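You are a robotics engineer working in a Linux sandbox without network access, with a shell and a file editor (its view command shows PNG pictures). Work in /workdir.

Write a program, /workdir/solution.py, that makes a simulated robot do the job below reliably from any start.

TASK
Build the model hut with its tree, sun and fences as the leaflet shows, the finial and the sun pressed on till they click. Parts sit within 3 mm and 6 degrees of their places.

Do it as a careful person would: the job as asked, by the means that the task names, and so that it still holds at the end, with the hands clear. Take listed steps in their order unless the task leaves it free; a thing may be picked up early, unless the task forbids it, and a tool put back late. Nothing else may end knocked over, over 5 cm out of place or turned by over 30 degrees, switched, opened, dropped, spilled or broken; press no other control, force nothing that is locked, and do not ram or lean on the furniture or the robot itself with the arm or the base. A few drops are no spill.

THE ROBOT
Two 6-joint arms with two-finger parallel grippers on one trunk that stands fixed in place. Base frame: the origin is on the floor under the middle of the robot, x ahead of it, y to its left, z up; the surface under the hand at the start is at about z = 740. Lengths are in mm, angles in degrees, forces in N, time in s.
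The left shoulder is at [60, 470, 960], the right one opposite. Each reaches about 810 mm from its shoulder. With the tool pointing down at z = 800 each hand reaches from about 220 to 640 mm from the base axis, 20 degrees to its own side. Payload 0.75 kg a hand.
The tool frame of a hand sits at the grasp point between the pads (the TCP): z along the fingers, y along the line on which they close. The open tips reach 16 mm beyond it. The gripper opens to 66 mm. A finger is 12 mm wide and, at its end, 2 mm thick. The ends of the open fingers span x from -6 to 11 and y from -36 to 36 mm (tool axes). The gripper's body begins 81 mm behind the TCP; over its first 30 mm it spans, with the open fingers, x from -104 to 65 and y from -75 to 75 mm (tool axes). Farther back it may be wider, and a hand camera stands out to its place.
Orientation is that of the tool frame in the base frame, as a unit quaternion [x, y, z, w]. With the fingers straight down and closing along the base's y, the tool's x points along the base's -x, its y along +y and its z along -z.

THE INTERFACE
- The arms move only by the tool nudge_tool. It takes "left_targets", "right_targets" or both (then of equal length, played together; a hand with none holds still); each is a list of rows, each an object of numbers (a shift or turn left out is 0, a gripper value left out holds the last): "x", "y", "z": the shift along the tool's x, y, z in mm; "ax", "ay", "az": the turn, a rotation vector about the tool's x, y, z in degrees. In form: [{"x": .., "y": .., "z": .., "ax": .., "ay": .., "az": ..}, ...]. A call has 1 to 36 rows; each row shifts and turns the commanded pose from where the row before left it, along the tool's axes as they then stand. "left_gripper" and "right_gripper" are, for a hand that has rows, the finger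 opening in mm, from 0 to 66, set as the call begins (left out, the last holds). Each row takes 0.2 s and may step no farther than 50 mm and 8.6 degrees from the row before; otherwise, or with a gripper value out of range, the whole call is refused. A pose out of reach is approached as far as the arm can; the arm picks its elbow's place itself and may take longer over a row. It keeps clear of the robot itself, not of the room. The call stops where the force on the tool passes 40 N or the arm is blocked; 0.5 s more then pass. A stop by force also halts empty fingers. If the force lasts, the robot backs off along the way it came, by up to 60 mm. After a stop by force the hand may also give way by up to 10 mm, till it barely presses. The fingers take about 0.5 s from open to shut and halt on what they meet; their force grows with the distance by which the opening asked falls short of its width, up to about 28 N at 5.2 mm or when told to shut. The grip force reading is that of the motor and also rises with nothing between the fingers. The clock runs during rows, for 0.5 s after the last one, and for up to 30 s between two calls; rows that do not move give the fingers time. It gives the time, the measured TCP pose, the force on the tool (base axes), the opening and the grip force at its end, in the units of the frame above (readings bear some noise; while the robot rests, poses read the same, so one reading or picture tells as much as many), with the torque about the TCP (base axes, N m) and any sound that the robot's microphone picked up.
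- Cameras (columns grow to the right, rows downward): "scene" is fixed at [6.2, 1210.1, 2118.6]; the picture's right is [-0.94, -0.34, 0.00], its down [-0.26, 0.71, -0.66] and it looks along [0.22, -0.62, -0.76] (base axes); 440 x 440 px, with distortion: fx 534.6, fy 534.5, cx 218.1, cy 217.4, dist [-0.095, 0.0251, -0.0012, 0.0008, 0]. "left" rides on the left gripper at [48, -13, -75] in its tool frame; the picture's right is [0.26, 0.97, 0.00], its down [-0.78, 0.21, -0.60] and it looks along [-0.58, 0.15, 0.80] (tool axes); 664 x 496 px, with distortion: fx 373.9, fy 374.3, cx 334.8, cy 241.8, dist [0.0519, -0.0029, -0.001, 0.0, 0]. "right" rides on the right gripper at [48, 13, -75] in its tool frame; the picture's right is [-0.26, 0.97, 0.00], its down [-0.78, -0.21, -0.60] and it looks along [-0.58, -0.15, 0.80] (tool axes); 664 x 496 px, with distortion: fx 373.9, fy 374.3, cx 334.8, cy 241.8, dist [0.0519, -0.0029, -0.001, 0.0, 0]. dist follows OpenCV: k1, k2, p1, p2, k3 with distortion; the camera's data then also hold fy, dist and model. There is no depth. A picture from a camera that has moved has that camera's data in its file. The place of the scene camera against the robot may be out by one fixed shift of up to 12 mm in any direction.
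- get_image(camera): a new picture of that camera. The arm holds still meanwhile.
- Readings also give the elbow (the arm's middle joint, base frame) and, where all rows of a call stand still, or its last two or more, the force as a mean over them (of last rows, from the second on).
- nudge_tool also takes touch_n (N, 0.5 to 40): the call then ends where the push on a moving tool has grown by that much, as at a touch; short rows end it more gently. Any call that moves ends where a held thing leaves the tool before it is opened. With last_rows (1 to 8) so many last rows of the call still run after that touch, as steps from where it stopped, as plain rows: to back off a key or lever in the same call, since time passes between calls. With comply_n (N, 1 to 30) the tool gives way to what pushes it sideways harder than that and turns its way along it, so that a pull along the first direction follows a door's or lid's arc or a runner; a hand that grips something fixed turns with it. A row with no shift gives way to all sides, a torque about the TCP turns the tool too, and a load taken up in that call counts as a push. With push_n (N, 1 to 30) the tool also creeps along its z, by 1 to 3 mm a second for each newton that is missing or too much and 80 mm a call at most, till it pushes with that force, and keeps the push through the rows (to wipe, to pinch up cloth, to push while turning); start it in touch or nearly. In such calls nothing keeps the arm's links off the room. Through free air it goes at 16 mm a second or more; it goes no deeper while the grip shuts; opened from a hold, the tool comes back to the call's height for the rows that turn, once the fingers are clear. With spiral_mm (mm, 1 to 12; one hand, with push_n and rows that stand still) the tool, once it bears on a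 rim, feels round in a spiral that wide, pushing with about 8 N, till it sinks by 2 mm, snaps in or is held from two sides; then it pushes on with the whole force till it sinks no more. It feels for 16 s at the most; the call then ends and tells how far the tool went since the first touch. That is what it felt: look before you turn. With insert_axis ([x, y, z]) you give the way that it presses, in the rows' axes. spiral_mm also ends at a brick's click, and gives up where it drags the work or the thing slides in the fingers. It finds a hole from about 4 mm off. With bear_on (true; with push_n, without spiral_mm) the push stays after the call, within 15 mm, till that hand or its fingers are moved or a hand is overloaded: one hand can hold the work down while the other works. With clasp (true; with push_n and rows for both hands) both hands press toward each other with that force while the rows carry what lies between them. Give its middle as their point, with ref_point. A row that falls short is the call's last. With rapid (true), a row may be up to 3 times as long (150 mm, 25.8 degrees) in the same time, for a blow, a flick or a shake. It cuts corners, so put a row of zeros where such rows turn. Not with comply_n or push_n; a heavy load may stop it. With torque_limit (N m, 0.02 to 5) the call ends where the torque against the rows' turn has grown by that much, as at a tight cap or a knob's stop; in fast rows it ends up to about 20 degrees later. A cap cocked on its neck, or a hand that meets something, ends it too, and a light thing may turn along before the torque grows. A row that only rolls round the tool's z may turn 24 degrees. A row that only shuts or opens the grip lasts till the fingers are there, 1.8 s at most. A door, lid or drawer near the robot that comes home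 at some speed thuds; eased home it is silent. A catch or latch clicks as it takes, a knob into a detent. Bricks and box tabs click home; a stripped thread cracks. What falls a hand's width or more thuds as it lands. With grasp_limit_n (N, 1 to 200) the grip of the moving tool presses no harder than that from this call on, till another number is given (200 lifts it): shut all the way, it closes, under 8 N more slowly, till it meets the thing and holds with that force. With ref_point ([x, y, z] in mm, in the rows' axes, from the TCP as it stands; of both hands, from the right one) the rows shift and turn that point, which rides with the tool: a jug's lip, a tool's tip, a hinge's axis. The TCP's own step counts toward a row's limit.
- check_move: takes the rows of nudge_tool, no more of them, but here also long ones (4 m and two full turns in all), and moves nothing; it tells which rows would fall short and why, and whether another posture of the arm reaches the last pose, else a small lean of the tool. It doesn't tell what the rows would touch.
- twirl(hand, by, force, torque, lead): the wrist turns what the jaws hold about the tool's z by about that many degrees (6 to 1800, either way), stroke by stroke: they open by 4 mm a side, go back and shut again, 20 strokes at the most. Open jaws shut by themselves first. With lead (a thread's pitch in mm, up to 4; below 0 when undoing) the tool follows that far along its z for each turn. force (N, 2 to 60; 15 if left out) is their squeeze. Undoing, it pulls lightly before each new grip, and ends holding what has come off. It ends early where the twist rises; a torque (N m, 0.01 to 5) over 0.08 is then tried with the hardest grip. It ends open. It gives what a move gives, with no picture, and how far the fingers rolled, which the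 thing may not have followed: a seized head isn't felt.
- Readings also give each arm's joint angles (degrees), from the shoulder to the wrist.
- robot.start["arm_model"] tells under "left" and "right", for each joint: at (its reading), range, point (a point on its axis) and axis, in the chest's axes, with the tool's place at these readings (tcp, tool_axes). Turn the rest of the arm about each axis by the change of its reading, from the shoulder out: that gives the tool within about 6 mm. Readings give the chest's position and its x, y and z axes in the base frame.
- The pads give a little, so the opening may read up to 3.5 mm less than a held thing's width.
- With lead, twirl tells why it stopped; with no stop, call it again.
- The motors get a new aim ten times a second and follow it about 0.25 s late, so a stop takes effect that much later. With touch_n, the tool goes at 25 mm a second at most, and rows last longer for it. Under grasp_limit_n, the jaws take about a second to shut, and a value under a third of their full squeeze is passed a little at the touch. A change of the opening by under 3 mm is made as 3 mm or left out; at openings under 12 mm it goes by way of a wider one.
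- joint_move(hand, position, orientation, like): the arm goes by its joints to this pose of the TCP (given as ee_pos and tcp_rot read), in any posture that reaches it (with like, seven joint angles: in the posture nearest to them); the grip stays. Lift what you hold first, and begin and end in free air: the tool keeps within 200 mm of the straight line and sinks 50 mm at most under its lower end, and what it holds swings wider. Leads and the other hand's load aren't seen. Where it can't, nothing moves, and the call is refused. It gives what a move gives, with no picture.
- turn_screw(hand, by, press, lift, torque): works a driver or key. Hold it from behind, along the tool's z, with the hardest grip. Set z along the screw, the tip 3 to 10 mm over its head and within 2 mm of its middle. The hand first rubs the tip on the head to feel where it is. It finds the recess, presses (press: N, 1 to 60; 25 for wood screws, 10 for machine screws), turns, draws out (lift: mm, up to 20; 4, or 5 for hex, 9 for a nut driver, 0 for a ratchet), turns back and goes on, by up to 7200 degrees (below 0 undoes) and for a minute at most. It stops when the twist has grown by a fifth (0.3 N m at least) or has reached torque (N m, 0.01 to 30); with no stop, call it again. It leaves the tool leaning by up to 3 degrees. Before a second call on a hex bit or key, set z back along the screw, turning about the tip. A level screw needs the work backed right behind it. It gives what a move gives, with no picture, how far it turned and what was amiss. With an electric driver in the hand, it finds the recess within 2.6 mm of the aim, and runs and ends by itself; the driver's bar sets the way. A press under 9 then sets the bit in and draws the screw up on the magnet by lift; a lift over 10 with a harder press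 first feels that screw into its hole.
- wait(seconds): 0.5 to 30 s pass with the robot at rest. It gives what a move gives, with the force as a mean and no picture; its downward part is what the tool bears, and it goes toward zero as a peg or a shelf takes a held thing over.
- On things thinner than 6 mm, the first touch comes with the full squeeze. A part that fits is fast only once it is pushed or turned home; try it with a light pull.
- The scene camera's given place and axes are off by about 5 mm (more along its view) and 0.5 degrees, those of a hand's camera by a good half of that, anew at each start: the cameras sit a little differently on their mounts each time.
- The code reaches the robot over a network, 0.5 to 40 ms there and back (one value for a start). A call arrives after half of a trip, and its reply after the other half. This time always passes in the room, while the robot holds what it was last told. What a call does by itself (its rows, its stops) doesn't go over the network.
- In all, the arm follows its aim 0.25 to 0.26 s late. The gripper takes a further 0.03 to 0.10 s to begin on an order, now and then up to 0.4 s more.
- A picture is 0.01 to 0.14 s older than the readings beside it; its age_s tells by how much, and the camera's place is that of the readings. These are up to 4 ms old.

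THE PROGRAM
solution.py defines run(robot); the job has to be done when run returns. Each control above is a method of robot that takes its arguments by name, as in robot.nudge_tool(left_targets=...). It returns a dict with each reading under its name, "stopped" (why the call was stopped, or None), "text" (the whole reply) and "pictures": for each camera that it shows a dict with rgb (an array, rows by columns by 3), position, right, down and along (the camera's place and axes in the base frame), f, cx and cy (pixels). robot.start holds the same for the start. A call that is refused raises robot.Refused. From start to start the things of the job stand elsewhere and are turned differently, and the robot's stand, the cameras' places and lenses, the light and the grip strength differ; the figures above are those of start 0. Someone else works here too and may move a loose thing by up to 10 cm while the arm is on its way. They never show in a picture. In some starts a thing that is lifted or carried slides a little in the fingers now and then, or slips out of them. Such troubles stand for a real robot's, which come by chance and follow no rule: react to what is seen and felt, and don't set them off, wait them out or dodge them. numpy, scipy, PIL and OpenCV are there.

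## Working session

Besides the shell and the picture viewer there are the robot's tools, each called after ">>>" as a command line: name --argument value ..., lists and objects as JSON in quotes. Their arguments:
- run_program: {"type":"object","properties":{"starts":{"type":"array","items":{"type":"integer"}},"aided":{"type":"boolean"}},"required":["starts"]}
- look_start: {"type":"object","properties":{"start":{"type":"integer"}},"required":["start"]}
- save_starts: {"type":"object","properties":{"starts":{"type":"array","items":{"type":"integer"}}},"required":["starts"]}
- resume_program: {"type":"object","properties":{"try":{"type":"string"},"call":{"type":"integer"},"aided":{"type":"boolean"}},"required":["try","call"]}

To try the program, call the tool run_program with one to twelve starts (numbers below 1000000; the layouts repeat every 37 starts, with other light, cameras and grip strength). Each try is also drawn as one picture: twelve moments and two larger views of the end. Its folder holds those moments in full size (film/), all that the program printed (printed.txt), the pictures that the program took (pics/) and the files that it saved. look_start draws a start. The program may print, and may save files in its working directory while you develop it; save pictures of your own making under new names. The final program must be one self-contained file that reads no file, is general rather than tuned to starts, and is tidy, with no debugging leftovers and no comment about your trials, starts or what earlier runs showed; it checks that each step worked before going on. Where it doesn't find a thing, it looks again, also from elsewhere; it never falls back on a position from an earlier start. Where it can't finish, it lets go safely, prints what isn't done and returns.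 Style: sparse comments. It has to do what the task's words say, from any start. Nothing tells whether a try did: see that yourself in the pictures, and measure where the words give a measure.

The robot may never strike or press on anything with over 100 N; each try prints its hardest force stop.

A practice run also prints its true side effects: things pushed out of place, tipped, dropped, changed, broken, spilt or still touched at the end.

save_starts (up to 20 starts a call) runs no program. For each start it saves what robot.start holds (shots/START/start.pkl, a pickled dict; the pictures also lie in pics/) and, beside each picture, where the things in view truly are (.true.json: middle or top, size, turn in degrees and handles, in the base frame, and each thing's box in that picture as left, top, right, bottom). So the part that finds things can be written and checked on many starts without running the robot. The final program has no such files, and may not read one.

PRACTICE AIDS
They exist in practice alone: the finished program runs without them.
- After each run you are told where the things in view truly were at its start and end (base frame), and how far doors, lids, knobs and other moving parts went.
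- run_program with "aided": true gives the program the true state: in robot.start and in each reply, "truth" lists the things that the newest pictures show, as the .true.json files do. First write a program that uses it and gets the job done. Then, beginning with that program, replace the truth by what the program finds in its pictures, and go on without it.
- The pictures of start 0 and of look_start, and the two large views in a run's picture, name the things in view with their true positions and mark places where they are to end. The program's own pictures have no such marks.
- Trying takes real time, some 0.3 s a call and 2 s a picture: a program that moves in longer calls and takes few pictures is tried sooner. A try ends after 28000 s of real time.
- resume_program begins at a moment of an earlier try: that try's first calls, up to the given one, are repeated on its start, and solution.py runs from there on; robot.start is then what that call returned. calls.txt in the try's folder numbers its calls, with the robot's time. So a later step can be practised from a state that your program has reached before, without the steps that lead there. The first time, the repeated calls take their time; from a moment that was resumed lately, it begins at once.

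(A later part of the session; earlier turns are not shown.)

```bash
cd /workdir; cat src/e_plan.py src/e_site.py
```

```text
# ---------------------------------------------------------------- planning

PAD = np.array([2.5, 0, 7.0])
LIFT = np.array([0, -1, 0, 0, 1.0, 0])
LIFTS = [(0, 0), (0, 6), (6, 0), (6, 6), (0, 13), (13, 0), (13, 13), (22, 22), (32, 32)]
WAYS_OUT = [UP] + [rz(bearing) @ ry(-steep)[:, 0] for steep in (50, 10) for bearing in range(0, 360, 45)]
ROBOT_STAND = Shape('black').block(np.vstack([level(rect(500, 1400, -50), z) for z in (0, 840)]))


def apart(balls, others):
    return (norm(balls[:, None, :3] - others[:, :3]) - balls[:, 3:] - others[:, 3]).min(initial=np.inf)


class Obstacles:
    """All that one arm has to keep clear of."""

    def __init__(self, world, arm, ignore=(), moved_to=None, floor=TABLE, alone=False):
        self.floor = floor
        things = [(b.shape, (moved_to or {}).get(b, b.pose())) for b in world.known() if b not in ignore]
        things.append((ROBOT_STAND, EYE))
        if world.leaflet:
            things.append(world.leaflet)
        self.things = [(shape, inv(T)) for shape, T in things]
        self.spheres = np.array([(*carry(T, shape.middle), shape.radius) for shape, T in things])
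        self.other = np.zeros((0, 4)) if alone else arm.other.balls()[::3] + (0, 0, 0, 25)

    def gaps(self, balls, within=25):
        """The gap between the balls and each thing, the other hand and the floor."""
        low, high = (balls[:, :3] - balls[:, 3:]).min(0), (balls[:, :3] + balls[:, 3:]).max(0)

        def near(spheres):
            return norm(spheres[:, :3] - np.clip(spheres[:, :3], low, high)) - spheres[:, 3] < within

        gaps = [shape.distance(moved(back, balls), within) if close else within
                for (shape, back), close in zip(self.things, near(self.spheres))]
        return np.minimum(within, gaps + [apart(balls, self.other[near(self.other)]), low[2] - self.floor])

    def gap(self, balls, within=25):
        return self.gaps(balls, within).min()


def strain(arm, T):
    """How awkward a tool pose is for the arm; infinite where it is out of reach."""
    q = arm.joints(T, exact=False)
    if q is None:
        return np.inf
    room = np.minimum(q - JOINT_LOW, JOINT_HIGH - q)
    return (np.square(np.maximum(0, 1 - room / (20, 15, 30, 40, 22, 25))) @ (3, 3, 3, 2, 3, 3)
            + (q[3] / 120) ** 2 + (q[5] / 300) ** 2)


def route(world, arm, goal, gap):
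    """Joint stations that take the arm and its load to the goal, higher and higher until the way is free; None if it never is."""
    obstacles, rng = Obstacles(world, arm, [arm.held], floor=TABLE + 45), np.random.default_rng(0)

    def balls(q):
        return arm.laden_balls(q, gap)

    def room(q):
        return obstacles.gaps(balls(q), 50)[:-1].min()

    def way_out(q, wanted):
        path = [q]
        while len(path) < 12 and room(path[-1]) < wanted:
            steps = [(arm.joints(frame(10 * way) @ arm.pose(path[-1])), way[2]) for way in WAYS_OUT]
            q = max(((room(q) + 2 * rise, q) for q, rise in steps if q is not None), key=lambda s: s[0], default=(0, None))[1]
            if q is None or room(q) < room(path[-1]) - 0.3:
                break
            path.append(q)
        return path

    def link(start, end, clearance, detours):
        ends = [(balls(q)[:, :3], obstacles.gaps(balls(q), max(8, room(q)))) for q in (start, end)]

        def free(q):
            B = balls(q)
            need = np.min([least - 1.5 + 0.2 * norm(B[:, :3] - P).min() for P, least in ends], 0)
            return (obstacles.gaps(B) >= np.minimum(clearance, need)).all()

        for k, (first, last) in enumerate(LIFTS + list(rng.choice((0, 4, 8, 14), (detours, 2)))):
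            detour = [(start + end) / 2 + 16 * LIFT + rng.normal(0, (12, 10, 20, 25, 15, 25))] * (k >= len(LIFTS))
            stations = [start + first * LIFT] * bool(first) + detour + [end + last * LIFT] * bool(last)
            stations = [np.clip(q, JOINT_LOW, JOINT_HIGH) for q in stations] + [end]
            if all(free(q) for a, b in itertools.pairwise([start] + stations)
                   for q in np.linspace(a, b, int(norm(balls(a) - balls(b)).max() / 14) + 3)[1:]):
                return stations
        return None

    if apart(balls(goal), obstacles.other) < 0:
        return None
    for clearance, wanted, detours in ((22, -50, 0), (22, 22, 0), (22, 40, 40), (14, 14, 0), (14, 30, 40), (9, 20, 20)):
        out, back = way_out(arm.q, wanted), way_out(goal, wanted)[::-1]
        between = link(out[-1], back[0], clearance, detours)
        if between:
            return out[1:] + between + back[1:]
    return None


def viewpoint(world, arm, target, distance, wish, ignore=(), reserved=()):
    """Joints that aim the camera at a point; wish gives the cost of each direction to look from."""
    gaze = unit(np.array([-0.52, 0.14 * arm.sign, 0.84]))
    shapes = [(b.shape, b.pose()) for b in world.known() if b not in ignore and b is not arm.held] + arm.other.shapes()
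    shapes = [(shape, inv(T)) for shape, T in shapes if norm(carry(T, shape.middle) - target) < shape.radius + distance]
    around = target + 10 * np.array([(0, 0, 0), (1, 0, 0), (-1, 0, 0), (0, 1, 0), (0, -1, 0)])
    options = []
    for steep, count in ((90, 1), (72, 6), (55, 12), (40, 12), (25, 18), (12, 18)):
        for bearing in np.arange(count) * 360 / count:
            way = rz(bearing) @ ry(-steep)[:, 0]
            cost, eye = wish(way), target + distance * way
            if cost > 20:
                continue
            cost += 4 * np.any([shape.hides(carry(back, eye), carry(back, around)) for shape, back in shapes] or [[0]], 0).mean()
            for roll in range(0, 360, 30):
                R = rot(way * roll) @ swing(gaze, -way)
                if R[2, 2] < -0.15:
                    T = frame(eye - R @ arm.mount[:3, 3], R)
                    options.append((cost + 0.5 * strain(arm, T) + norm(rotvec(arm.reading[:3, :3].T @ R)) / 300, T))
    obstacles = Obstacles(world, arm, [arm.held])
    obstacles.other = np.vstack([obstacles.other, *reserved])
    for cost, T in sorted(options, key=lambda o: o[0])[:200]:
        q = arm.joints(T) if cost < 50 else None
        if q is not None and obstacles.gap(arm.balls(q, 66)) > 22 and T[2, 3] > TABLE + 85:
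            return q
    return None


def backwards(T):
    """The way up that keeps the open fingers beside what lies between them."""
    return unit(UP - T[2, 1] * T[:3, 1])


class Grasp:
    """A tool pose in a part's frame, with the spins of the part that suit taking and placing it."""

    def __init__(self, tool, width, cost):
        self.tool, self.width, self.cost = tool, width, cost
        self.arm = self.goal = self.start = self.end = self.open_start = self.open_end = None


def grasps(kind, lying=False):
    """A part that lies flat leaves room for the fingertips alone."""
    for height, direction, width, *aside in kind.holds:
        for lean, short in itertools.product(range(-170, 181, 10), (0, 5, 9) if lying else (0,)):
            tool = frame((sum(aside), 0, height), rz(direction) @ ry(-lean) @ DOWN) @ frame(-PAD - (0, 0, short))
            yield Grasp(tool, width, (height - kind.holds[0][0]) / 30 + ((lean - 5) / (35 if lean > 0 else 22)) ** 2 * (abs(lean) < 70)
                        + 6 * (abs(lean) >= 70) + short / 2)


def clear_height(shape, pose, T):
    """How far the tool at T must go back to have its tips above the shape."""
    return max(15, carry(pose, shape.points)[:, 2].max() - carry(T, (2.5, 0, FINGER_TIP))[2] + 14)


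def hand_room(obstacles, arm, T, width, rise):
    """The best opening at T and on the way up from it, and what its lack of room costs."""
    ways = [arm.joints(frame(backwards(T) * h) @ T) for h in (0, 0.3 * rise, 0.65 * rise, rise)]
    best = (np.inf, None)
    if all(q is not None for q in ways):
        for spare in (16, 10, 6):
            opening, room = min(66, width + spare), 7
            for q in ways:
                room = obstacles.gap(arm.balls(q, opening) - (0, 0, -1.5, 0), room)
                if room < 1.2:
                    break
            else:
                best = min(best, (3 / room + 3 / spare, opening))
                if room > 3:
                    break
    return best


def plan_move(world, part, start, goal, depth=0):
    """The grasp that best takes a part from one pose to another, or None."""
    kind, options = part.kind, []
    for arm in world.arms:
        for grasp in grasps(kind, abs(start[2, 2]) < 0.6):
            ends = []
            for pose, rise in ((start, 45), (goal, depth + 20)):
                tools = [(pose @ spin @ grasp.tool, spin) for spin in kind.spins]
                costs = [(max(strain(arm, T), strain(arm, raised(T, rise))) + 6 * T[2, 1] ** 2, spin)
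                         for T, spin in tools if T[2, 2] < -0.42 and abs(T[2, 1]) < 0.75]
                ends.append(sorted((c for c in costs if c[0] < np.inf), key=lambda c: c[0]))
                if not ends[-1]:
                    break
            else:
                options.append((grasp.cost + ends[0][0][0] + ends[1][0][0], arm, grasp, ends))
    rooms = {arm: [Obstacles(world, arm, moved_to={part: T}, alone=True) for T in (start, goal)] for arm in world.arms}
    best = None
    for bound, arm, grasp, ends in sorted(options, key=lambda o: o[0]):
        if best and bound + 1.4 > best.cost:
            break
        chosen = []
        for obstacles, pose, spins in zip(rooms[arm], (start, goal), ends):
            choice = (np.inf,)
            for cost, spin in spins:
                if cost + 0.7 < choice[0]:
                    T = pose @ spin @ grasp.tool
                    tight, opening = hand_room(obstacles, arm, T, grasp.width, clear_height(part.shape, pose, T))
                    choice = min(choice, (cost + tight, spin, opening), key=lambda c: c[0])
            if choice[0] == np.inf:
                break
            chosen.append(choice)
        else:
            grasp.cost += chosen[0][0] + chosen[1][0]
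            grasp.goal = goal
            grasp.arm, (_, grasp.start, grasp.open_start), (_, grasp.end, grasp.open_end) = arm, *chosen
            if best is None or grasp.cost < best.cost:
                best = grasp
    return best


# ---------------------------------------------------------------- where to build

def wrist_places(k):
    """Where the wrist can be, in the lawn's frame, while a part goes into seat k, and what each of these grasps costs."""
    seat, rows = SEATS[k], []
    built = [(s.kind.shape, inv(s.T)) for s in SEATS[:k + 1]]
    for grasp in grasps(seat.kind):
        hand = hand_balls(min(66, grasp.width + 8))
        for spin in seat.kind.spins if grasp.cost < 3 else ():
            T = seat.T @ spin @ grasp.tool
            balls = moved(T, hand)
            if balls[:, 2].min() > 3 and all(shape.distance(moved(back, balls), 2) > 1.2 for shape, back in built):
                rows.append((*carry(raised(T, seat.depth + 20), (0, 0, -HAND_LENGTH)), grasp.cost))
    return np.array(rows)


def site_costs(world, sites):
    """How awkward the building is with the lawn at each x, y and yaw."""
    total = np.zeros(len(sites))
    c, s = np.cos(sites[:, 2:] * DEG), np.sin(sites[:, 2:] * DEG)
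    for k, seat in enumerate(SEATS):
        x, y, z, grasp_cost = wrist_places(k).T
        tray = next(entry[1] for entry in PACKING if entry[0] is seat.kind)
        passing = {POST: 4, FENCE: 2.5, TRUNK: 2.5, POLE: 5}.get(seat.kind, 12 if seat.kind.turns else 1.2)
        costs = []
        for arm in world.arms:
            reach = np.sqrt((sites[:, :1] + c * x - s * y - arm.shoulder[0]) ** 2
                            + (sites[:, 1:2] + s * x + c * y - arm.shoulder[1]) ** 2
                            + (world.lawn.T[2, 3] + z - arm.shoulder[2]) ** 2)
            cost = grasp_cost + np.square(np.maximum(0, reach - 540) / 35) + 15 * (reach > STRETCH - 6)
            costs.append(cost.min(1) + passing * (arm.side != tray))
        total += np.min(costs, 0)
    return total


def slide_poses(start, goal):
    way = untwist(inv(start) @ goal)
    n = int(max(norm(way[:3]) / 12, norm(way[3:]) / 4)) + 1
    return [blend(start, goal, k / n) for k in range(n + 1)]


def slide_length(start, goal):
    return norm(untwist(inv(start) @ goal) * (1, 1, 0, 0, 0, 2))


def choose_site(world):
    """The pose to slide the lawn to."""
    start = world.lawn.pose()
    shifts = np.mgrid[-200:21:10, -140:141:10, -45:46:7.5].reshape(3, -1).T
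    sites = shifts + (*start[:2, 3], heading(start[:3, 0]))
    front = min(carry(tray.pose(), tray.shape.points)[:, 0].min() for tray in world.trays.values())
    front = min(front - 40, carry(start, LAWN.shape.points)[:, 0].min() - 1)
    kept = sites[:, 0] - np.abs(150 * np.cos(sites[:, 2] * DEG)) - np.abs(100 * np.sin(sites[:, 2] * DEG)) > front
    shifts, sites = shifts[kept], sites[kept]
    costs = site_costs(world, sites) + norm(shifts[:, :2]) / 100 + np.abs(shifts[:, 2]) / 15 + shifts.any(1)
    corners = rect(300, 200)
    rim = np.vstack([np.linspace(a, b, 20) for a, b in zip(corners, np.roll(corners, 1, 0))])
    rim = level(np.vstack([level(rim, z) for z in (-20, -10, 0)]), 0)
    obstacles = Obstacles(world, world.arms[0], [world.lawn], floor=0, alone=True)
    need = min(14, obstacles.gap(moved(start, rim)) - 1)
    for k in np.argsort(costs):
        goal = frame((*sites[k, :2], start[2, 3]), rz(sites[k, 2]))
        if all(obstacles.gap(moved(T, rim)) > need for T in slide_poses(goal, start)):
            return goal
    return start


def lawn_grip(world, goal):
    """The arm, its pose in the lawn's frame with a finger in each of two sockets, and how far it can slide the lawn."""
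    poses, options = slide_poses(world.lawn.pose(), goal), []
    for arm in world.arms:
        obstacles = Obstacles(world, arm, [world.lawn], alone=True)
        for rib, spin, lean in itertools.product(range(0, 360, 90), (90, -90), range(-24, 25, 8)):
            tool = frame((*HUT, -3), rz(rib)) @ frame((0, 42, 0), rz(spin) @ ry(-lean) @ DOWN) @ frame((-2.7, 0, 4 - FINGER_TIP))
            strains = []
            for T in [raised(poses[0], 40)] + poses:
                strains.append(strain(arm, T @ tool))
                if strains[-1] > 4 or obstacles.gap(moved(T @ tool, hand_balls(66))) < 8:
                    strains.pop()
                    break
            if len(strains) > min(3, len(poses)):
                cost = max(strains) + (lean / 16) ** 2 + 10 * (len(poses) + 1 - len(strains)) / len(poses)
                options.append((cost, arm, tool, poses[len(strains) - 2]))
    return min(options, key=lambda o: o[0])[1:] if options else None


# ---------------------------------------------------------------- passing parts on

def resting_poses(world, part, arms):
    """Upright poses on level places with room for a part, within easy reach of these arms."""
    kind, cloud = part.kind, part.shape.cloud[:, :3]
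    front = min(carry(tray.pose(), tray.shape.points)[:, 0].min() for tray in world.trays.values())
    grid = np.mgrid[front + 10:600:10, -480:481:10].reshape(2, -1).T
    cost = np.max([np.abs(norm(grid - arm.shoulder[:2]) - 420) for arm in arms], 0)
    bottom = cloud[:, 2].min()
    foot = cloud[(cloud[:, 2] < bottom + 0.1) & (norm(cloud[:, :2]) < (40 if kind.turns else 28))]
    rims = LAWN.shape.edges[LAWN.shape.edges[:, 12] == RIM]
    narrow = kind.turns or norm(foot[:, :2]).max() < 15
    holes = [carry(world.lawn.pose(), np.vstack(np.linspace(rims[:, :3], rims[:, 3:6], 6)))] if narrow else []
    holes += [carry(world.trays[tray].pose() @ frame(at, rz(yaw)), other.shape.cloud[other.shape.cloud[:, 2] < 1, :3])
              for other, tray, at, yaw in PACKING if at[2] or other is LARGE_ROOF]
    holes = cKDTree(np.vstack(holes)[:, :2])
    foot, body = (np.vstack([P + step for step in level(circle(r, n=8), 0)])
                  for P, r in ((foot, 16 if kind is SUN else 7), (part.shape.points, 14)))
    obstacles = Obstacles(world, arms[0], [part, *world.boards], floor=0, alone=True)
    yaws = range(0, 180, 45) if kind.turns == 2 else (0, 45) if kind.turns else (0,)
    poses = []
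    for place, yaw in itertools.product(grid[np.argsort(cost)], yaws):
        T = frame((*place, 0), rz(yaw))
        if any(norm(untwist(inv(T) @ other) * (1, 1, 0, 0, 0, 1)) < 35 for other in poses):
            continue
        ground = ground_height(world, carry(T, foot)).min()
        T = raised(T, ground - bottom)
        if (ground_height(world, carry(T, body)).max() == ground and holes.query(carry(T, foot)[:, :2])[0].min() > 5
                and obstacles.gap(moved(T, part.shape.cloud)) > 16):
            poses.append(T)
            if len(poses) == 16 + 6 * len(yaws):
                break
    return poses


def cradle_poses(world, part):
    """Poses of a round part laid on its side in the mouth of an empty pocket."""
    height, _, width = part.kind.holds[0]
    others = Obstacles(world, world.arms[0], [part, *world.boards], floor=0, alone=True)
    poses = []
    for kind, tray, at, _ in PACKING:
        mouth = world.trays[tray].pose() @ frame((*at[:2], math.sqrt(width ** 2 / 4 - 100)))
        ball = np.array([[*mouth[:3, 3], width / 2]])
        if kind in (POST, TRUNK) and others.gap(ball) > 8 and norm(mouth[:3, 3] - part.middle()) > 30:
            step = 90 if kind is POST and part.kind is not SUN else 45
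            poses += [mouth @ turn(rz(yaw) @ ry(92)) @ frame((0, 0, -height)) for yaw in range(0, 360, step)]
    return poses


def plan_leg(world, part, goal, depth, rested=0):
    """The next move of a part: to the goal itself, or to a rest from which it gets there better."""
    start = part.pose()
    tilt = angle(start[:3, 2], UP)
    best = None if part.kind is SUN and tilt > 5 else plan_move(world, part, start, goal, depth)
    least = best.cost if best else np.inf
    detour = 2.5 + 3 * rested + 10 * (part.shape.colour == 'yellow')
    if least < detour + 3:
        return best
    ends = [plan_move(world, part, T, T, depth) for T in (goal, start)]
    if ends[0] is None:
        return None
    routes = [(rest, goal, depth) for rest in resting_poses(world, part, [end.arm for end in ends if end])]
    if tilt > 45 and part.kind in (SUN, SMALL_CROWN):
        cradles = [(rest, frame(rest[:3, 3]), 0) for rest in cradle_poses(world, part)]
        routes = cradles if tilt > 125 else routes + cradles
    for k, (rest, end, depth) in enumerate(routes):
        if k >= 3 and least < detour + 4 + k / 2:
            break
        first = plan_move(world, part, start, rest)
        second = first and first.cost + detour < least and plan_move(world, part, rest, end, depth)
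        if second and max(first.cost, second.cost) + detour < least:
            best, least = first, max(first.cost, second.cost) + detour
    return best
```

```bash
cd /workdir; cat src/b_parts.py src/c_arm.py
```

```text
# ---------------------------------------------------------------- the kit

HUT = np.array([-22.0, 18.0])
POLE_AT, TREE_AT = (-128, 72), (108, 40)


def cap(r, z0, z1, n=6):
    centre = (z1 ** 2 - r ** 2 - z0 ** 2) / (2 * (z1 - z0))
    radius = math.hypot(r, z0 - centre)
    a = np.linspace(math.asin((z0 - centre) / radius), np.pi / 2, n)
    return list(np.c_[radius * np.cos(a), centre + radius * np.sin(a)])


def peg(r, z0, z1, bevel=1.0):
    return [(r, z0), (r, z1 - bevel), (r - bevel, z1), (0, z1)]


def lawn_shape():
    shape = Shape('lawn').prism(rect(300, 200), -26, 0, bottom=False)
    for a in (-1, 1):
        for b in (-1, 1):
            shape.outline(rect(20.8, 20.8, *(HUT + (42 * a, 42 * b))), 0, hole=True)
        shape.outline(rect(62.8, 6.8, HUT[0] + 56 * a, -80), 0, hole=True)
    shape.outline(circle(6.4, *POLE_AT), 0, hole=True).outline(circle(9.4, *TREE_AT), 0, hole=True)
    path = np.array([(21.3, -98.2), (12.7, -60.3), (10.3, -27.9)])
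    return shape.outline(np.r_[path, path[::-1] * (-1, 1)] + (HUT[0], 0), 0.2)


def post_shape():
    h, g, d = 10, 3.6, 4.9
    outline = [(-h, -h), (-g, -h), (-g, -d), (g, -d), (g, -h), (h, -h), (h, -g), (d, -g), (d, g), (h, g), (h, h), (-h, h)]
    return Shape('brown', 0.4).prism(np.array(outline), 12, 82, bottom=False).prism(rect(2 * h, 2 * h), 0, 12, top=False)


def wall_shape(half=0, sill=0, lintel=0, w=36.4, h=69.3, t=6, bevel=1.0):
    outlines, pieces = [span(-w, w, 0, h)], [span(-w, w, lintel, h)]
    if half:
        pieces += [span(-w, -half, 0, h), span(half, w, 0, h)]
        opening = span(-half, half, sill, lintel)[[0, 3, 2, 1]]
        if sill:
            outlines.append(opening)
            pieces.append(span(-w, w, 0, sill))
        else:
            outlines = [np.r_[opening, outlines[0][[1, 2, 3, 0]]]]
    return Shape('yellow', bevel).plate(outlines, pieces, t)


def fence_shape():
    pickets = [np.array([(5.5, 14), (5.5, 39.5), (0, 45), (-5.5, 39.5), (-5.5, 14)]) + (x, 0) for x in (25.5, 8.5, -8.5, -25.5)]
    outline = np.vstack([[(-31, 0), (31, 0)], np.vstack(pickets)[1:-1]])
    return Shape('white', 0.3).plate([outline], pickets + [span(-31, 31, 0, 14), span(-31, 31, 29, 34)])


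def turned(colour, profile, sharp=(), bore=0):
    shape = Shape(colour).lathe(profile, sharp)
    return shape.outline(circle(bore), 0, -1, hole=True) if bore else shape


class Kind:
    """turns: how many ways round it looks the same (0 for all); holds: height, direction and width of each grip;
    seen: the support that a picture must give it; hollow: only its hole tells which way up it lies."""

    def __init__(self, name, shape, turns, holds=(), seen=0.55, hollow=False):
        self.name, self.shape, self.turns, self.holds, self.seen, self.hollow = name, shape, turns, holds, seen, hollow
        self.spins = [turn(rz(a)) for a in range(0, 360, 360 // turns if turns else 15)]


LEAFLET = Shape('white').block(np.vstack([level(rect(200, 440, 98), 0), level(rect(50, 440, 173), 262)]))
WALL_HOLDS = [(52, 0, 6), (60, 0, 6)]
LAWN = Kind('lawn', lawn_shape(), 1, seen=0.72)
TRAY = Kind('tray', Shape('wood').prism(rect(300, 250), -18, 0, bottom=False), 2)
POST = Kind('post', post_shape(), 1, [(z, a, 20) for z in (50, 62, 72) for a in (0, 90, 180, 270)])
PLAIN_WALL = Kind('plain wall', wall_shape(), 2, WALL_HOLDS)
DOOR_WALL = Kind('door wall', wall_shape(12, 0, 41.5), 2, WALL_HOLDS[1:])
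WINDOW_WALL = Kind('window wall', wall_shape(13.2, 20.6, 48.2), 2, WALL_HOLDS[1:])
FENCE = Kind('fence', fence_shape(), 2, [(30, 0, 6, x) for x in (-8.5, 8.5)] + [(35, 0, 6, x) for x in (-25.5, 25.5)] + [(31, 90, 62)])
LARGE_ROOF = Kind('large roof', turned('red', [(0, 0), (76, 0), (71.4, 20.5), (0, 20.5)], (1, 2)).lathe(peg(18.4, 20.5, 36.5), (2,))
                  .lathe([(0, -7.5), (38.5, -7.5), (38.5, 0)], (1,)),
                  0, [(34.5, 0, 37)])
MEDIUM_ROOF = Kind('medium roof', turned('red', [(0, 0), (70.1, 0), (70.6, 1.3), (52.4, 22.8), (0, 22.8)], (1, 3), 18.7)
                   .lathe(peg(11.65, 22.8, 37.1), (2,)), 0, [(35, 0, 23)])
SMALL_ROOF = Kind('small roof', turned('red', [(0, 0), (51.2, 0), (51.5, 1), (47.1, 5), (40.5, 10), (32.3, 14), (23, 17),
                                               (10, 19.5), (0, 20)], (1,), 12.4)
                  .lathe(peg(6.2, 19.5, 34.9), (2,)), 0, [(33, 0, 12)])
FINIAL = Kind('finial', turned('cream', [(0, 0), (10.8, 0), (12, 0.9), (12, 13.9), (7.6, 22), (0, 27)], (1,), 6.7),
              0, [(15, 0, 24)], hollow=True)
POLE = Kind('pole', turned('blue', [(0, 0), (5.4, 0), (6, 0.6), (6, 139), (0, 139)], (3,)).lathe(peg(3.5, 139, 151), painted=False),
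            0, [(70, 0, 12), (95, 0, 12), (120, 0, 12)])
TRUNK = Kind('trunk', turned('brown', [(0, 0), (8.4, 0), (9, 0.6), (9, 74.2), (0, 74.2)], (3,))
             .lathe(peg(5, 74.2, 111), painted=False), 0, [(55, 0, 18), (65, 0, 18)])
LARGE_CROWN = Kind('large crown', turned('leaf', [(0, 0), (19, 0), (26.4, 2), (27.8, 8), (27.8, 14), (26.7, 20.7),
                                                  (5.8, 22), (0, 22)], (5,), 5.3)
                   .outline(circle(5.3), 22, hole=True), 0, [(14, 0, 55)])
SMALL_CROWN = Kind('small crown', turned('leaf', [(0, 0), (17, 0), (20, 1.7), (21, 4.5), (21, 13.5), (17.2, 21.7),
                                                  (8.1, 26.6), (0, 27.3)], (), 5.35),
                   0, [(13, 0, 42)], hollow=True)
SUN = Kind('sun', turned('orange', [(0, 0)] + cap(10.5, 0, 30.3, 14), (1,), 3.9), 0, [(13.3, 0, 34)], hollow=True)

# Where the kit's trays keep each part: kind, tray, place on the tray, yaw.
PACKING = ([(POST, 'left', (-108, y, -10), 0) for y in (-84, -28, 28, 84)]
           + [(PLAIN_WALL, 'left', (105, y, -10), 90) for y in (-55, 55)]
           + [(DOOR_WALL, 'left', (30, 55, -10), 90), (WINDOW_WALL, 'left', (30, -55, -10), 90)]
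           + [(FENCE, 'left', (-42, y, -10), 90) for y in (-55, 55)]
           + [(POLE, 'left', (67.5, 0, -12), 0), (SUN, 'left', (-4, 0, 0), 0),
              (LARGE_ROOF, 'right', (74.6, 46.6, 0), 0), (MEDIUM_ROOF, 'right', (-79.9, 54.6, 0), 0),
              (SMALL_ROOF, 'right', (-97.4, -73.4, 0), 0), (FINIAL, 'right', (-7.6, -51.7, 0), 0),
              (TRUNK, 'right', (-7.6, -99.9, -12), 0), (LARGE_CROWN, 'right', (50.5, -87.9, 0), 0),
              (SMALL_CROWN, 'right', (110, -88, 0), 0)])


class Seat:
    """A part's place on the lawn. depth: how far it slides in; on: the seats that carry it;
    half and tilt: the half size of the face that goes first, and how to tip it along x and y so that one corner leads."""

    def __init__(self, kind, at, z, yaw, depth, half, tilt, on=()):
        self.kind, self.T, self.depth, self.on = kind, frame((*at, z), rz(yaw)), depth, on
        self.half, self.tilt = np.broadcast_to(half, 2), np.broadcast_to(tilt, 2)
        self.over_peg = len(on) == 1
        self.clicks = kind in (FINIAL, SUN)


# In the order of the leaflet's steps.
SEATS = ([Seat(POST, HUT + at, -12, yaw, 12, 10, 7)
          for at, yaw in (((-42, 42), 0), ((42, 42), -90), ((-42, -42), 90), ((42, -42), 180))]
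         + [Seat(kind, HUT + at, 0, yaw, 70, (36.4, 3), (3.5, 0), on) for kind, at, yaw, on in (
             (PLAIN_WALL, (0, 42), 0, (0, 1)), (PLAIN_WALL, (-42, 0), 90, (0, 2)),
             (DOOR_WALL, (0, -42), 0, (2, 3)), (WINDOW_WALL, (42, 0), 90, (1, 3)))]
         + [Seat(LARGE_ROOF, HUT, 70, 0, 6.8, 38.5, 0, (4, 5, 6, 7)),
            Seat(MEDIUM_ROOF, HUT, 90.5, 0, 16, 18.4, 0, (8,)),
            Seat(SMALL_ROOF, HUT, 113.3, 0, 14.3, 11.7, 0, (9,)),
            Seat(FINIAL, HUT, 132.5, 0, 15.7, 6.2, 0, (10,)),
            Seat(POLE, POLE_AT, -12, 0, 12, 6, 10), Seat(TRUNK, TREE_AT, -12, 0, 12, 9, 9),
            Seat(LARGE_CROWN, TREE_AT, 62.2, 0, 36.8, 5, 0, (13,)), Seat(SMALL_CROWN, TREE_AT, 84.2, 0, 14.8, 5, 0, (13,)),
            Seat(SUN, POLE_AT, 127, 0, 12, 3.5, 0, (12,))]
         + [Seat(FENCE, (HUT[0] + x, -80), -10, 0, 10, (31, 3), (2.5, 12)) for x in (56, -56)])
# ---------------------------------------------------------------- arms

LINKS = [((0, 0, 0), 2), ((0, 0, 0), 1), ((59.55, 0, 300), 1), ((0, 0, 300), 2), ((0, 0, 0), 1), ((0, 0, 0), 2)]
HAND_LENGTH = 199.75
JOINT_LOW = np.array([-150, -60, 18, -165, 12, -171])
JOINT_HIGH = np.array([150, 67, 165, 165, 121, 171])
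STRETCH = 594
# Friction lets a joint rest anywhere in a band round its command.
BAND = np.array([0.3, 2.25, 0.78, 0.26, 0.38, 0.3])
BAND_MIDDLE = np.array([0, 0.5, 0, 0, 0.15, 0])
STIFFNESS = np.array([150, 265, 227, 78, 37, 10]) * DEG
OFFSET, SAG, BASE, TIP, DRIFT, MOUNT = (slice(*s) for s in ((0, 6), (6, 10), (10, 16), (16, 22), (22, 28), (28, 34)))
ARM_SIGMA = np.r_[[2.5] * 6, 0.1, 0.2, 0.8, 0.8, [6] * 3, [0.5] * 3, [0.4] * 3, [0.2] * 3,
                  [0.3] * 3, [0.1] * 3, [2.6] * 3, [0.35] * 3]
FINGER_TIP = 16.41


def chain(shoulder, q):
    T, out = frame(shoulder), []
    for (offset, axis), a in zip(LINKS, q):
        c, s = math.cos(a * DEG), math.sin(a * DEG)
        T = T @ frame(offset, ((c, -s, 0), (s, c, 0), (0, 0, 1)) if axis == 2 else ((c, 0, s), (0, 1, 0), (-s, 0, c)))
        out.append(T)
    return out + [T @ frame((0, 0, HAND_LENGTH))]


def solve(shoulder, T):
    x, y, z = T[:3, 3] - HAND_LENGTH * T[:3, 2] - shoulder
    r = math.hypot(x, y)
    bend = math.acos(min(1, max(-1, (r * r + z * z - 305.85 ** 2 - 300 ** 2) / (2 * 305.85 * 300))))
    lean = math.atan2(r, z) - math.atan2(300 * math.sin(bend), 305.85 + 300 * math.cos(bend))
    waist = math.atan2(y, x)
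    c, s, cp, sp = math.cos(waist), math.sin(waist), math.cos(lean + bend), math.sin(lean + bend)
    W = np.array([[c * cp, s * cp, -sp], [-s, c, 0], [c * sp, s * sp, cp]]) @ T[:3, :3]
    wrist = math.atan2(W[1, 2], W[0, 2]), math.acos(min(1, max(-1, W[2, 2]))), math.atan2(W[2, 1], -W[2, 0])
    return np.array([waist, lean, bend, *wrist]) / DEG + (0, -11.227, 11.227, 0, 0, 0)


def joint_twists(links):
    axes = np.array([T[:3, axis] for T, (_, axis) in zip(links, LINKS)])
    return np.c_[np.cross([T[:3, 3] for T in links[:6]], axes) * DEG, axes].T


def weight_torques(links):
    masses = [(1.0, links[2][:3, 3], 1), (0.8, links[3][:3, 3], 2), (0.6, carry(links[6], (0, 0, -110)), 4)]
    J = joint_twists(links) / DEG
    return np.array([sum(-0.01 * m * (J[2, j] + np.cross(J[3:, j], p * DEG)[2]) for m, p, last in masses if j <= last)
                     for j in range(1, 5)])


def finger_section(depth):
    """Extent in x and y of a finger, measured from its pad, this far behind its tip."""
    knuckle = np.interp(depth, (42, 56, 72, 82), (0, 8, 5, 0))
    return (max(-1.35 - 0.359 * depth, -27), min(8.33 + 0.207 * depth + knuckle, 28), min(2.69 + 0.415 * depth, 24))


def finger_shape(side):
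    shape = Shape('black')

    def at(x, y, depth):
        return np.array([[x, side * y, FINGER_TIP - depth]])

    lines = [(at(9.16, 4.35, 4), at(15.78, 17.63, 36), (0.5, 0.5 * side, 0.7)),
             (at(6.8, 0, 0), at(0.15, 0, 0), (0, -0.7 * side, 0.7)),
             (at(-2.79, 0.4, 4), at(-22.89, 5.94, 60), (-0.7, -0.7 * side, 0))]
    facing = np.array([9, 0, -9])
    for A, B, outward in lines:
        shape.add(A, B, outward + facing, outward - facing, SMOOTH)
    for depths in ((-0.6, 42), (42, 56, 75)):
        corners = []
        for d in depths:
            x0, x1, thick = finger_section(d)
            corners += [at(x, y, d) for x in (x0 - 0.8, x1 + 0.8) for y in (0.1 * d - 0.2, thick + 0.8)]
        shape.block(np.vstack(corners))
    return shape


def finger_balls():
    balls = []
    for d in (1, 4, 8, 13, 19, 26, 34, 43, 53, 64, 76, 88):
        x0, x1, thick = finger_section(d)
        r = min(thick / 2, 5)
        for x in np.linspace(x0 + r, x1 - r, 3 if d < 30 else 5):
            balls += [(x, y, FINGER_TIP - d, r) for y in ((r,) if d < 10 else (r + 0.05 * d, thick - r))]
    return np.array(balls)


PALM = (Shape('black').block(np.vstack([level(rect(56, 160), z) for z in (-62, -200)]))
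        .block(np.vstack([level(rect(46, 50, 52), z) for z in (-60, -105)])))
FINGERS = {side: finger_shape(side) for side in (-1, 1)}
FINGER_BALLS = finger_balls()
BODY_BALLS = np.array([(x, y, z, 12) for x in (-13, 13) for y in np.linspace(-65, 65, 10) for z in (-92, -110)]
                      + [(54, y, -84, 15) for y in (-13, 13)] + [(34, 0, -94, 14), (-45, 0, -122, 20)]
                      + [(-82, y, z, 24) for y in (-10, 10) for z in (-112, -130)]
                      + [(0, 0, z, 38) for z in (-135, -165, -200)], float) + (0, 0, 0, 4)


def hand_balls(gap):
    finger = FINGER_BALLS + (0, gap / 2, 0, 0)
    return np.vstack([finger, finger * (1, -1, 1, 1), BODY_BALLS])


def moved(T, balls):
    return np.c_[carry(T, balls[:, :3]), balls[:, 3]]


class Arm:
    """One arm: its readings, its command, and the model that turns readings into the true pose."""

    def __init__(self, side, robot, at):
        self.side, self.robot, self.at = side, robot, at
        self.sign = 1 if side == 'left' else -1
        self.shoulder = np.array([60.0, 470 * self.sign, 960])
        self.par = np.zeros(len(ARM_SIGMA))
        self.note(robot.start)
        self.command, self.adrift = self.reading, False
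        self.mount = inv(self.reading) @ camera_pose(robot.start['pictures'][side])
        self.band_middle, self.band_side = BAND_MIDDLE.copy(), np.zeros(6)
        self.seen_from, self.held, self.held_width, self.opening, self.other = self.q, None, 0, 66, None
        self.balance, self.taken_from = np.ones(3, np.float32), None

    def note(self, reply):
        x, y, z, w = unit(np.array(reply[self.side + '_tcp_rot'], float))
        self.reading = frame(reply[self.side + '_ee_pos'],
                             rot(unit(np.array([x, y, z])) * 2 * math.atan2(math.hypot(x, y, z), w) / DEG))
        self.q = solve(self.shoulder, self.reading)
        self.gap = reply[self.side + '_finger_gap']
        self.reply = reply

    def base(self):
        return frame(self.shoulder) @ twist(self.par[BASE]) @ frame(-self.shoulder)

    def error(self, q):
        load = weight_torques(chain(self.shoulder, q))
        return self.par[OFFSET] + np.r_[0, self.par[SAG] * load, 0], load

    def pose(self, q=None):
        q = self.q if q is None else q
        return self.base() @ chain(self.shoulder, q + self.error(q)[0])[6] @ twist(self.par[TIP] + self.par[DRIFT])

    def jacobian(self, size, q=None):
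        q = self.q if q is None else q
        error, load = self.error(q)
        links = chain(self.shoulder, q + error)
        J = np.zeros((6, len(self.par)))
        J[:, OFFSET] = adjoint(self.base()) @ joint_twists(links)
        J[:, SAG] = J[:, 1:5] * load
        J[:, BASE] = adjoint(frame(self.shoulder))
        J[:, TIP] = J[:, DRIFT] = adjoint(self.base() @ links[6])
        full = np.zeros((6, size))
        full[:, self.at] = J
        return full

    def eye(self):
        return self.mount @ twist(self.par[MOUNT])

    def joints(self, T, exact=True):
        """Joint readings that put the tool truly at T, or None where it is out of reach."""
        T = inv(self.base()) @ T @ inv(twist(self.par[TIP] + self.par[DRIFT]))
        if norm(T[:3, 3] - HAND_LENGTH * T[:3, 2] - self.shoulder) > STRETCH + 7 * exact:
            return None
        true = solve(self.shoulder, T)
        q = true - self.par[OFFSET]
        if exact:
            q = true - self.error(q)[0]
        return q if (q > JOINT_LOW - 2 * exact).all() and (q < JOINT_HIGH + 2 * exact).all() else None

    def balls(self, q=None, gap=None):
        q = self.q if q is None else q
        links = chain(self.shoulder, q + self.par[OFFSET])
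        forearm = np.linspace(links[2][:3, 3], links[3][:3, 3], 6)
        return np.vstack([moved(self.base() @ links[6], hand_balls(self.gap if gap is None else gap)), level(forearm, 45)])

    def laden_balls(self, q=None, gap=None):
        balls = self.balls(q, gap)
        return np.vstack([balls, moved(self.pose(q) @ self.held.T, self.held.shape.cloud)]) if self.held else balls

    def shapes(self):
        T = self.pose()
        return [(FINGERS[side], T @ frame((0, side * self.gap / 2, 0))) for side in (-1, 1)] + [(PALM, T)]

    def send(self, poses, gap=None, rest=0, **options):
        rows, last = [], self.command
        for T in poses:
            step = untwist(inv(last) @ T)
            n = int(max(norm(step[:3]) / 49, norm(step[3:]) / 8.5)) + 1
            for A, B in itertools.pairwise([blend(last, T, k / n) for k in range(n + 1)]):
                rows.append(dict(zip(('x', 'y', 'z', 'ax', 'ay', 'az'), map(float, untwist(inv(A) @ B)))))
            last = T
        rows += [{'x': 0.0}] * rest
        if gap is not None:
            self.opening = options[self.side + '_gripper'] = float(np.clip(gap, 0, 66))
        for k in range(0, len(rows), 36):
            self.note(self.robot.nudge_tool(**{self.side + '_targets': rows[k:k + 36]}, **options))
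            self.other.note(self.reply)
            if self.reply['stopped'] or 'out of reach' in self.reply['text']:
                self.command, self.band_side = self.reading, np.zeros(6)
                self.adrift = not self.reply['stopped']
                self.catch_up()
                return False
        self.command = last
        return True

    def catch_up(self):
        """A row that falls short leaves the robot's own command unknown; this sets it to the pose that is read."""
        if self.adrift:
            reading = self.reading
            position, orientation, joints = (self.reply[self.side + name] for name in ('_ee_pos', '_tcp_rot', '_joint angles'))
            with contextlib.suppress(self.robot.Refused):
                self.note(self.robot.joint_move(hand=self.side, position=position, orientation=orientation, like=joints))
                self.command, self.band_side, self.adrift = reading, np.zeros(6), False

    def lead_for(self, force):
        """How far the commands must lead the joints for the tool to push with this force."""
        links = chain(self.shoulder, self.q)
        return (adjoint(frame(-links[6][:3, 3])) @ joint_twists(links))[:3].T @ force / DEG / 1000 / STIFFNESS

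    def follow(self, path, lead=None, **options):
        """Goes through joint positions, leading each joint across its friction band; lead is for moves in touch."""
        poses, q, gain = [], self.q, 0.45 if norm(path[-1] - self.q) < 5 else 0.7
        for target in path:
            self.band_side = np.clip(self.band_side + (target - q) / 0.06, -1, 1)
            q = target
            aim = q - self.band_middle + self.band_side * BAND / 2 + (0 if lead is None else lead)
            aim[2] = max(aim[2], 16)
            poses.append(chain(self.shoulder, aim)[6])
        done = self.send(poses, **options)
        if done and lead is None:
            self.band_middle = np.clip(self.band_middle + gain * (self.q - q), BAND_MIDDLE - 2, BAND_MIDDLE + 2)
        return done

    def ease(self, lead):
        """Takes back a lead, so that the tool rests where it is."""
        self.follow([self.q] * 2, lead=lead / 2)
        self.follow([self.q] * 2, lead=0)

    def trace(self, poses, **options):
        path = [self.joints(T) for T in poses]
        if path[-1] is None:
            raise Trouble('out of reach')
        return self.follow([q for q in path if q is not None], **options)

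    def line(self, T, step=12, **options):
        A = self.pose()
        way = untwist(inv(A) @ T)
        n = int(max(norm(way[:3]) / step, norm(way[3:]) / 5)) + 1
        return self.trace([blend(A, T, k / n) for k in range(1, n + 1)], **options)

    def sweep(self, stations, **options):
        path, q = [], self.q
        for target in stations:
            way = untwist(inv(chain(self.shoulder, q)[6]) @ chain(self.shoulder, target)[6])
            pace = 28 if self.held else 36
            n = int(max(norm(way[:3]) / pace, norm(way[3:]) / 7, np.abs(target - q).max() / 7.5)) + 2
            shares = np.cumsum(np.r_[0.5, np.ones(n - 1), 0.4])
            path += [q + (target - q) * w for w in shares / shares[-1]]
            q = target
        return self.follow(path, **options)

    def grip(self, gap, rest=3):
        return self.send([], gap, rest)


def camera_pose(picture):
    U, _, V = np.linalg.svd(np.c_[picture['right'], picture['down'], picture['along']])
    return frame(picture['position'], U @ V)
```

```bash
cd /workdir; awk '$1>=630 && $1<=725' runs/039_start66/log.txt | cut -c1-220
```

```text
 635 1420  closed 32.5 28.4 [-1.14 -0.02  1.46 -0.25  0.3  -0.25]
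 637 1423    pic 161 l tra:100 sun:94
 637 1423  held 32.5 [-0.28  0.02  1.13 -0.24 -0.35 -0.22]
 639 1430    pic 162 l law:97 sun:68
 639 1431    pic 162 l law:96 sun:70
 639 1431    pic 162 l law:96 sun:58
 642 1435     lower True [-0.09 -1.04  1.86] [-5.8, 4.2, 6.5]
 645 1440    pic 163 l law:95 tra:56 sun:100
 645 1440  set down
 647 1444    pic 164 l law:98 tra:30
 649 1449    pic 165 l law:98 tra:99
 651 1457    pic 166 l law:97 tra:93
 651 1472 EXAMINE sun True [335. 148. 781.] [334.9 148.2 766.5] yaw -0 tilt 0.0 pic 166
 651 1473 TAKE sun left cost 2.3 lean 20 [ 0.   0.  13.3] 34 50 50 from [334.9 148.2 766.5] yaw -0 tilt 0.0 to [574. 111. 894.] pic 167
 653 1480    pic 167 l law:96 sun:100
 658 1485  closed 32.5 28.9 [-0.61  0.02 -0.39  0.17  0.01 -0.01]
 660 1489    pic 168 l law:96 sun:93
 660 1489  held 32.5 [-0.93  0.01 -0.17  0.01  1.71 -0.06]
 664 1500    pic 169 r law:96 tra:100 sun:100 pos:74 pol:100
 664 1501    pic 170 l tra:100 sun:73 pol:92
 664 1501    pic 169 r law:90 tra:100 sun:100 pos:80 pol:100
 664 1502    pic 170 l tra:100 sun:73 pol:92
 664 1502  sight 0.87 hold [ -6.91  -0.   -19.36] rel [-2.36  4.91 32.96 -0.49 -0.37  0.  ] seat [-0.35 -0.44  0.82] pic 170
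 665 1503     at [-1.34  2.41 15.72  0.18  0.23  0.  ] err [-1.34  2.41 -1.28] F [15.7, -10.7, 0.8]
 666 1504     at [ 0.06  0.98 16.43 -0.24 -0.13 -0.  ] err [ 0.06  0.98 -0.57] F [7.6, -5.1, -2.2]
 667 1505     at [-1.72  3.14 20.21  0.77  0.56  0.  ] err [-1.72  3.14  6.21] F [9.0, -7.0, 0.0]
 668 1505     at [-1.37  1.86 17.81  0.44  0.54  0.  ] err [-1.37  1.86  3.81] F [0.4, -0.3, -1.3]
 669 1506     at [-0.89  1.52 17.61  0.46  0.35  0.  ] err [-0.89  1.52  3.61] F [4.7, -4.7, 2.9]
 670 1507     at [-0.88  0.98 15.31  0.39  0.41  0.  ] err [-0.88  0.98  1.31] F [6.7, -4.6, 2.0]
 671 1508     at [-2.04  2.32 21.81  0.81  0.39 -0.  ] err [-2.04  2.32  7.81] F [-13.9, 9.4, -2.8]
 672 1510     at [-2.03  2.19 13.9   0.88  0.48 -0.  ] err [-2.03  2.19  5.9 ] F [-1.2, 1.4, 1.6]
 673 1511     at [-1.61  2.78 13.81  0.61  0.54  0.  ] err [-1.61  2.78  4.91] F [3.6, -3.0, 3.7]
 675 1513    pic 171 r law:90 tra:100 sun:96 pos:84 pol:97
 675 1513    pic 172 l tra:100 sun:80 pol:88
 675 1513  sight 0.88 hold [ -6.88   0.   -19.42] rel [-1.43  2.84 13.79  0.85  0.54  0.  ] seat [-0.47 -0.62  0.93] pic 172
 675 1513  ENTER sun False [0.71 0.71] [0 0] [-1.43  2.84 13.79  0.85  0.54  0.  ]
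 679 1517    pic 173 r law:90 tra:100 sun:93 pos:77 pol:97
 679 1518    pic 174 l tra:100 sun:98 pol:92
 679 1518  sight 0.95 hold [ -6.96   0.04 -19.44] rel [-1.94  3.84 41.09  0.27  0.63  0.  ] seat [-0.36 -0.66  0.97] pic 174
 680 1519     at [-2.63  2.96 21.31  0.49  0.66  0.  ] err [-2.63  2.96  4.31] F [16.1, -11.2, 1.5]
 681 1520     at [-2.45  2.97 22.7   0.93  0.59  0.  ] err [-2.45  2.97  5.7 ] F [15.3, -11.1, 0.2]
 682 1520     at [-1.83  2.26 19.21  0.55  0.15 -0.  ] err [-1.83  2.26  5.21] F [-4.1, 3.7, 0.7]
 683 1521     at [-2.8   2.89 19.4   0.91  0.61  0.  ] err [-2.8   2.89  5.4 ] F [14.7, -10.3, 0.8]
 684 1522     at [-0.51  1.77 16.72  0.44  0.38  0.  ] err [-0.51  1.77  2.72] F [9.6, -7.7, 0.9]
 685 1523     at [ 0.8   0.92 15.92  0.06 -0.06 -0.  ] err [0.8  0.92 1.92] F [0.8, -0.3, 0.9]
 686 1523     at [-0.95  0.62 19.12  0.13  0.34  0.  ] err [-0.95  0.62  5.12] F [-10.5, 6.5, -3.8]
 687 1525     at [-3.83  3.33 15.59  1.14  0.85  0.  ] err [-3.83  3.33  7.59] F [4.0, -2.8, 3.8]
 688 1527     at [-2.92  3.72 16.9   1.05  0.78  0.  ] err [-2.92  3.72  6.31] F [4.8, -2.6, 3.2]
 690 1529    pic 175 r law:93 tra:98 sun:100 pos:71 pol:96
 690 1529    pic 176 l tra:98 sun:74 pol:95
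 690 1530    pic 175 r law:92 tra:98 sun:100 pos:70 pol:95
 690 1530    pic 176 l tra:100 sun:83 pol:95
 690 1530  sight 0.87 hold [ -6.97   0.05 -19.39] rel [-2.74  3.68 17.23  1.14  0.91  0.  ] seat [-0.39 -0.47  1.03] pic 176
 690 1530  ENTER sun False [0.71 0.71] [0 0] [-2.74  3.68 17.23  1.14  0.91  0.  ]
 694 1535    pic 177 r law:93 tra:100 sun:100 pos:78 pol:97
 694 1535    pic 178 l tra:100 sun:68 pol:93
 694 1536    pic 177 r law:94 tra:100 sun:100 pos:78 pol:98
 694 1536    pic 178 l tra:100 sun:70 pol:95
 694 1536  sight 0.84 hold [ -7.04   0.07 -19.38] rel [-2.6   3.81 44.6   0.74  0.68  0.  ] seat [-0.31 -0.58  1.01] pic 178
 695 1538     at [-1.56  3.19 18.59  0.77  0.37 -0.  ] err [-1.56  2.7   1.59] F [6.4, -4.7, 2.2]
 696 1539     at [-0.24  0.41 17.6   0.02 -0.04 -0.  ] err [-0.24 -0.09  0.6 ] F [1.8, -1.3, -1.4]
 697 1540     at [-1.82  2.24 17.89  0.49  0.34  0.  ] err [-1.82  1.74  3.89] F [1.9, -0.6, 2.3]
 698 1541     at [-1.01  2.26 17.9   0.25  0.47  0.  ] err [-1.01  1.77  3.9 ] F [4.6, -2.3, 0.4]
 699 1541     at [-0.92  2.42 18.1   0.42  0.33  0.  ] err [-0.92  1.93  4.1 ] F [-3.6, 2.8, -2.4]
 700 1542     at [-1.93  2.14 18.29  0.65  0.21 -0.  ] err [-1.93  1.65  4.29] F [-3.1, 1.6, -0.2]
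 701 1543     at [-1.77  2.49 18.09  0.63  0.37  0.  ] err [-1.77  1.99  4.09] F [2.8, -1.6, 1.4]
 702 1545     at [-1.27  2.79 14.6   0.49  0.45  0.  ] err [-1.27  2.3   6.6 ] F [4.1, -2.6, 3.0]
 703 1547     at [-1.24  2.39 13.79  0.49  0.3   0.  ] err [-1.24  2.39  4.2 ] F [-7.1, 4.7, -2.2]
 705 1549    pic 179 r law:90 tra:100 sun:95 pos:84 pol:99
 705 1549    pic 180 l tra:100 sun:76 pol:97
 705 1549  sight 0.86 hold [ -7.    0.1 -19.4] rel [-0.78  2.15 13.9   0.74  0.61  0.  ] seat [-0.31 -0.38  1.07] pic 180
 705 1549  ENTER sun False [0.71 0.71] [0 0] [-0.78  2.15 13.9   0.74  0.61  0.  ]
 709 1553    pic 181 r law:94 tra:98 sun:100 pos:94 pol:97
 709 1553    pic 182 l tra:100 sun:68 pol:95
 709 1553    pic 181 r law:95 tra:98 sun:100 pos:94 pol:96
 709 1553    pic 182 l tra:100 sun:69 pol:95
 709 1553  sight 0.84 hold [ -7.14   0.11 -19.31] rel [-1.43  2.76 42.91  0.29  0.31  0.  ] seat [-0.39 -0.57  1.02] pic 182
 710 1555     at [-2.67  1.87 20.59  0.53  0.43  0.  ] err [-2.26  2.31  3.59] F [14.8, -11.1, 1.3]
 711 1556     at [-3.08  1.83 22.19  0.7   0.58  0.  ] err [-2.67  2.28  5.19] F [15.5, -9.7, 0.0]
 712 1557     at [-2.51  1.62 18.19  0.81  0.5   0.  ] err [-2.1   2.07  4.19] F [6.5, -3.9, 3.2]
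 713 1558     at [-0.51 -0.3  17.    0.16  0.12  0.  ] err [-0.1   0.15  3.  ] F [-7.7, 5.5, -0.2]
 714 1559     at [-0.91  0.85 16.2   0.13  0.29  0.  ] err [-0.5  1.3  2.2] F [-2.4, 1.9, 0.7]
 715 1559     at [-0.83  1.76 18.9   0.39  0.26  0.  ] err [-0.42  2.21  4.9 ] F [-4.0, 2.5, -0.9]
 716 1560     at [-3.07  1.28 19.49  0.54  0.39  0.  ] err [-2.66  1.73  5.49] F [-1.2, 0.3, -1.0]
 717 1562     at [-2.11  2.28 12.79  0.61  0.65  0.  ] err [-1.7   2.72  4.79] F [4.1, -2.6, 2.6]
 718 1565     at [-1.64  2.44 12.29  0.61  0.65  0.  ] err [-1.64  2.44  4.5 ] F [0.9, -0.1, 2.8]
 720 1567    pic 183 r law:93 tra:100 sun:95 pos:90 pol:100
 720 1567    pic 184 l tra:100 sun:68 pol:88
 720 1567    pic 183 r law:92 tra:100 sun:96 pos:91 pol:100
 720 1567    pic 184 l tra:100 sun:73 pol:86
 720 1567  sight 0.82 hold [ -7.17   0.12 -19.29] rel [-2.06  2.15 12.51  0.5   0.65  0.  ] seat [-0.15 -0.33  1.07] pic 184
 720 1567  ENTER sun False [0.71 0.71] [0 0] [-2.06  2.15 12.51  0.5   0.65  0.  ]
 724 1571    pic 185 r law:93 tra:100 sun:100 pos:90 pol:99
 724 1572    pic 186 l tra:100 sun:69 pol:92
 724 1572    pic 185 r law:94 tra:100 sun:100 pos:90 pol:98
 724 1572    pic 186 l tra:100 sun:70 pol:92
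 724 1572  sight 0.85 hold [ -7.33   0.13 -19.23] rel [-0.79  3.5  39.33  0.1   0.06  0.  ] seat [-0.34 -0.58  1.07] pic 186
 725 1574     at [-0.86  2.58 22.62  0.68  0.61  0.  ] err [-1.55  2.52  5.62] F [16.0, -11.2, 0.7]
```

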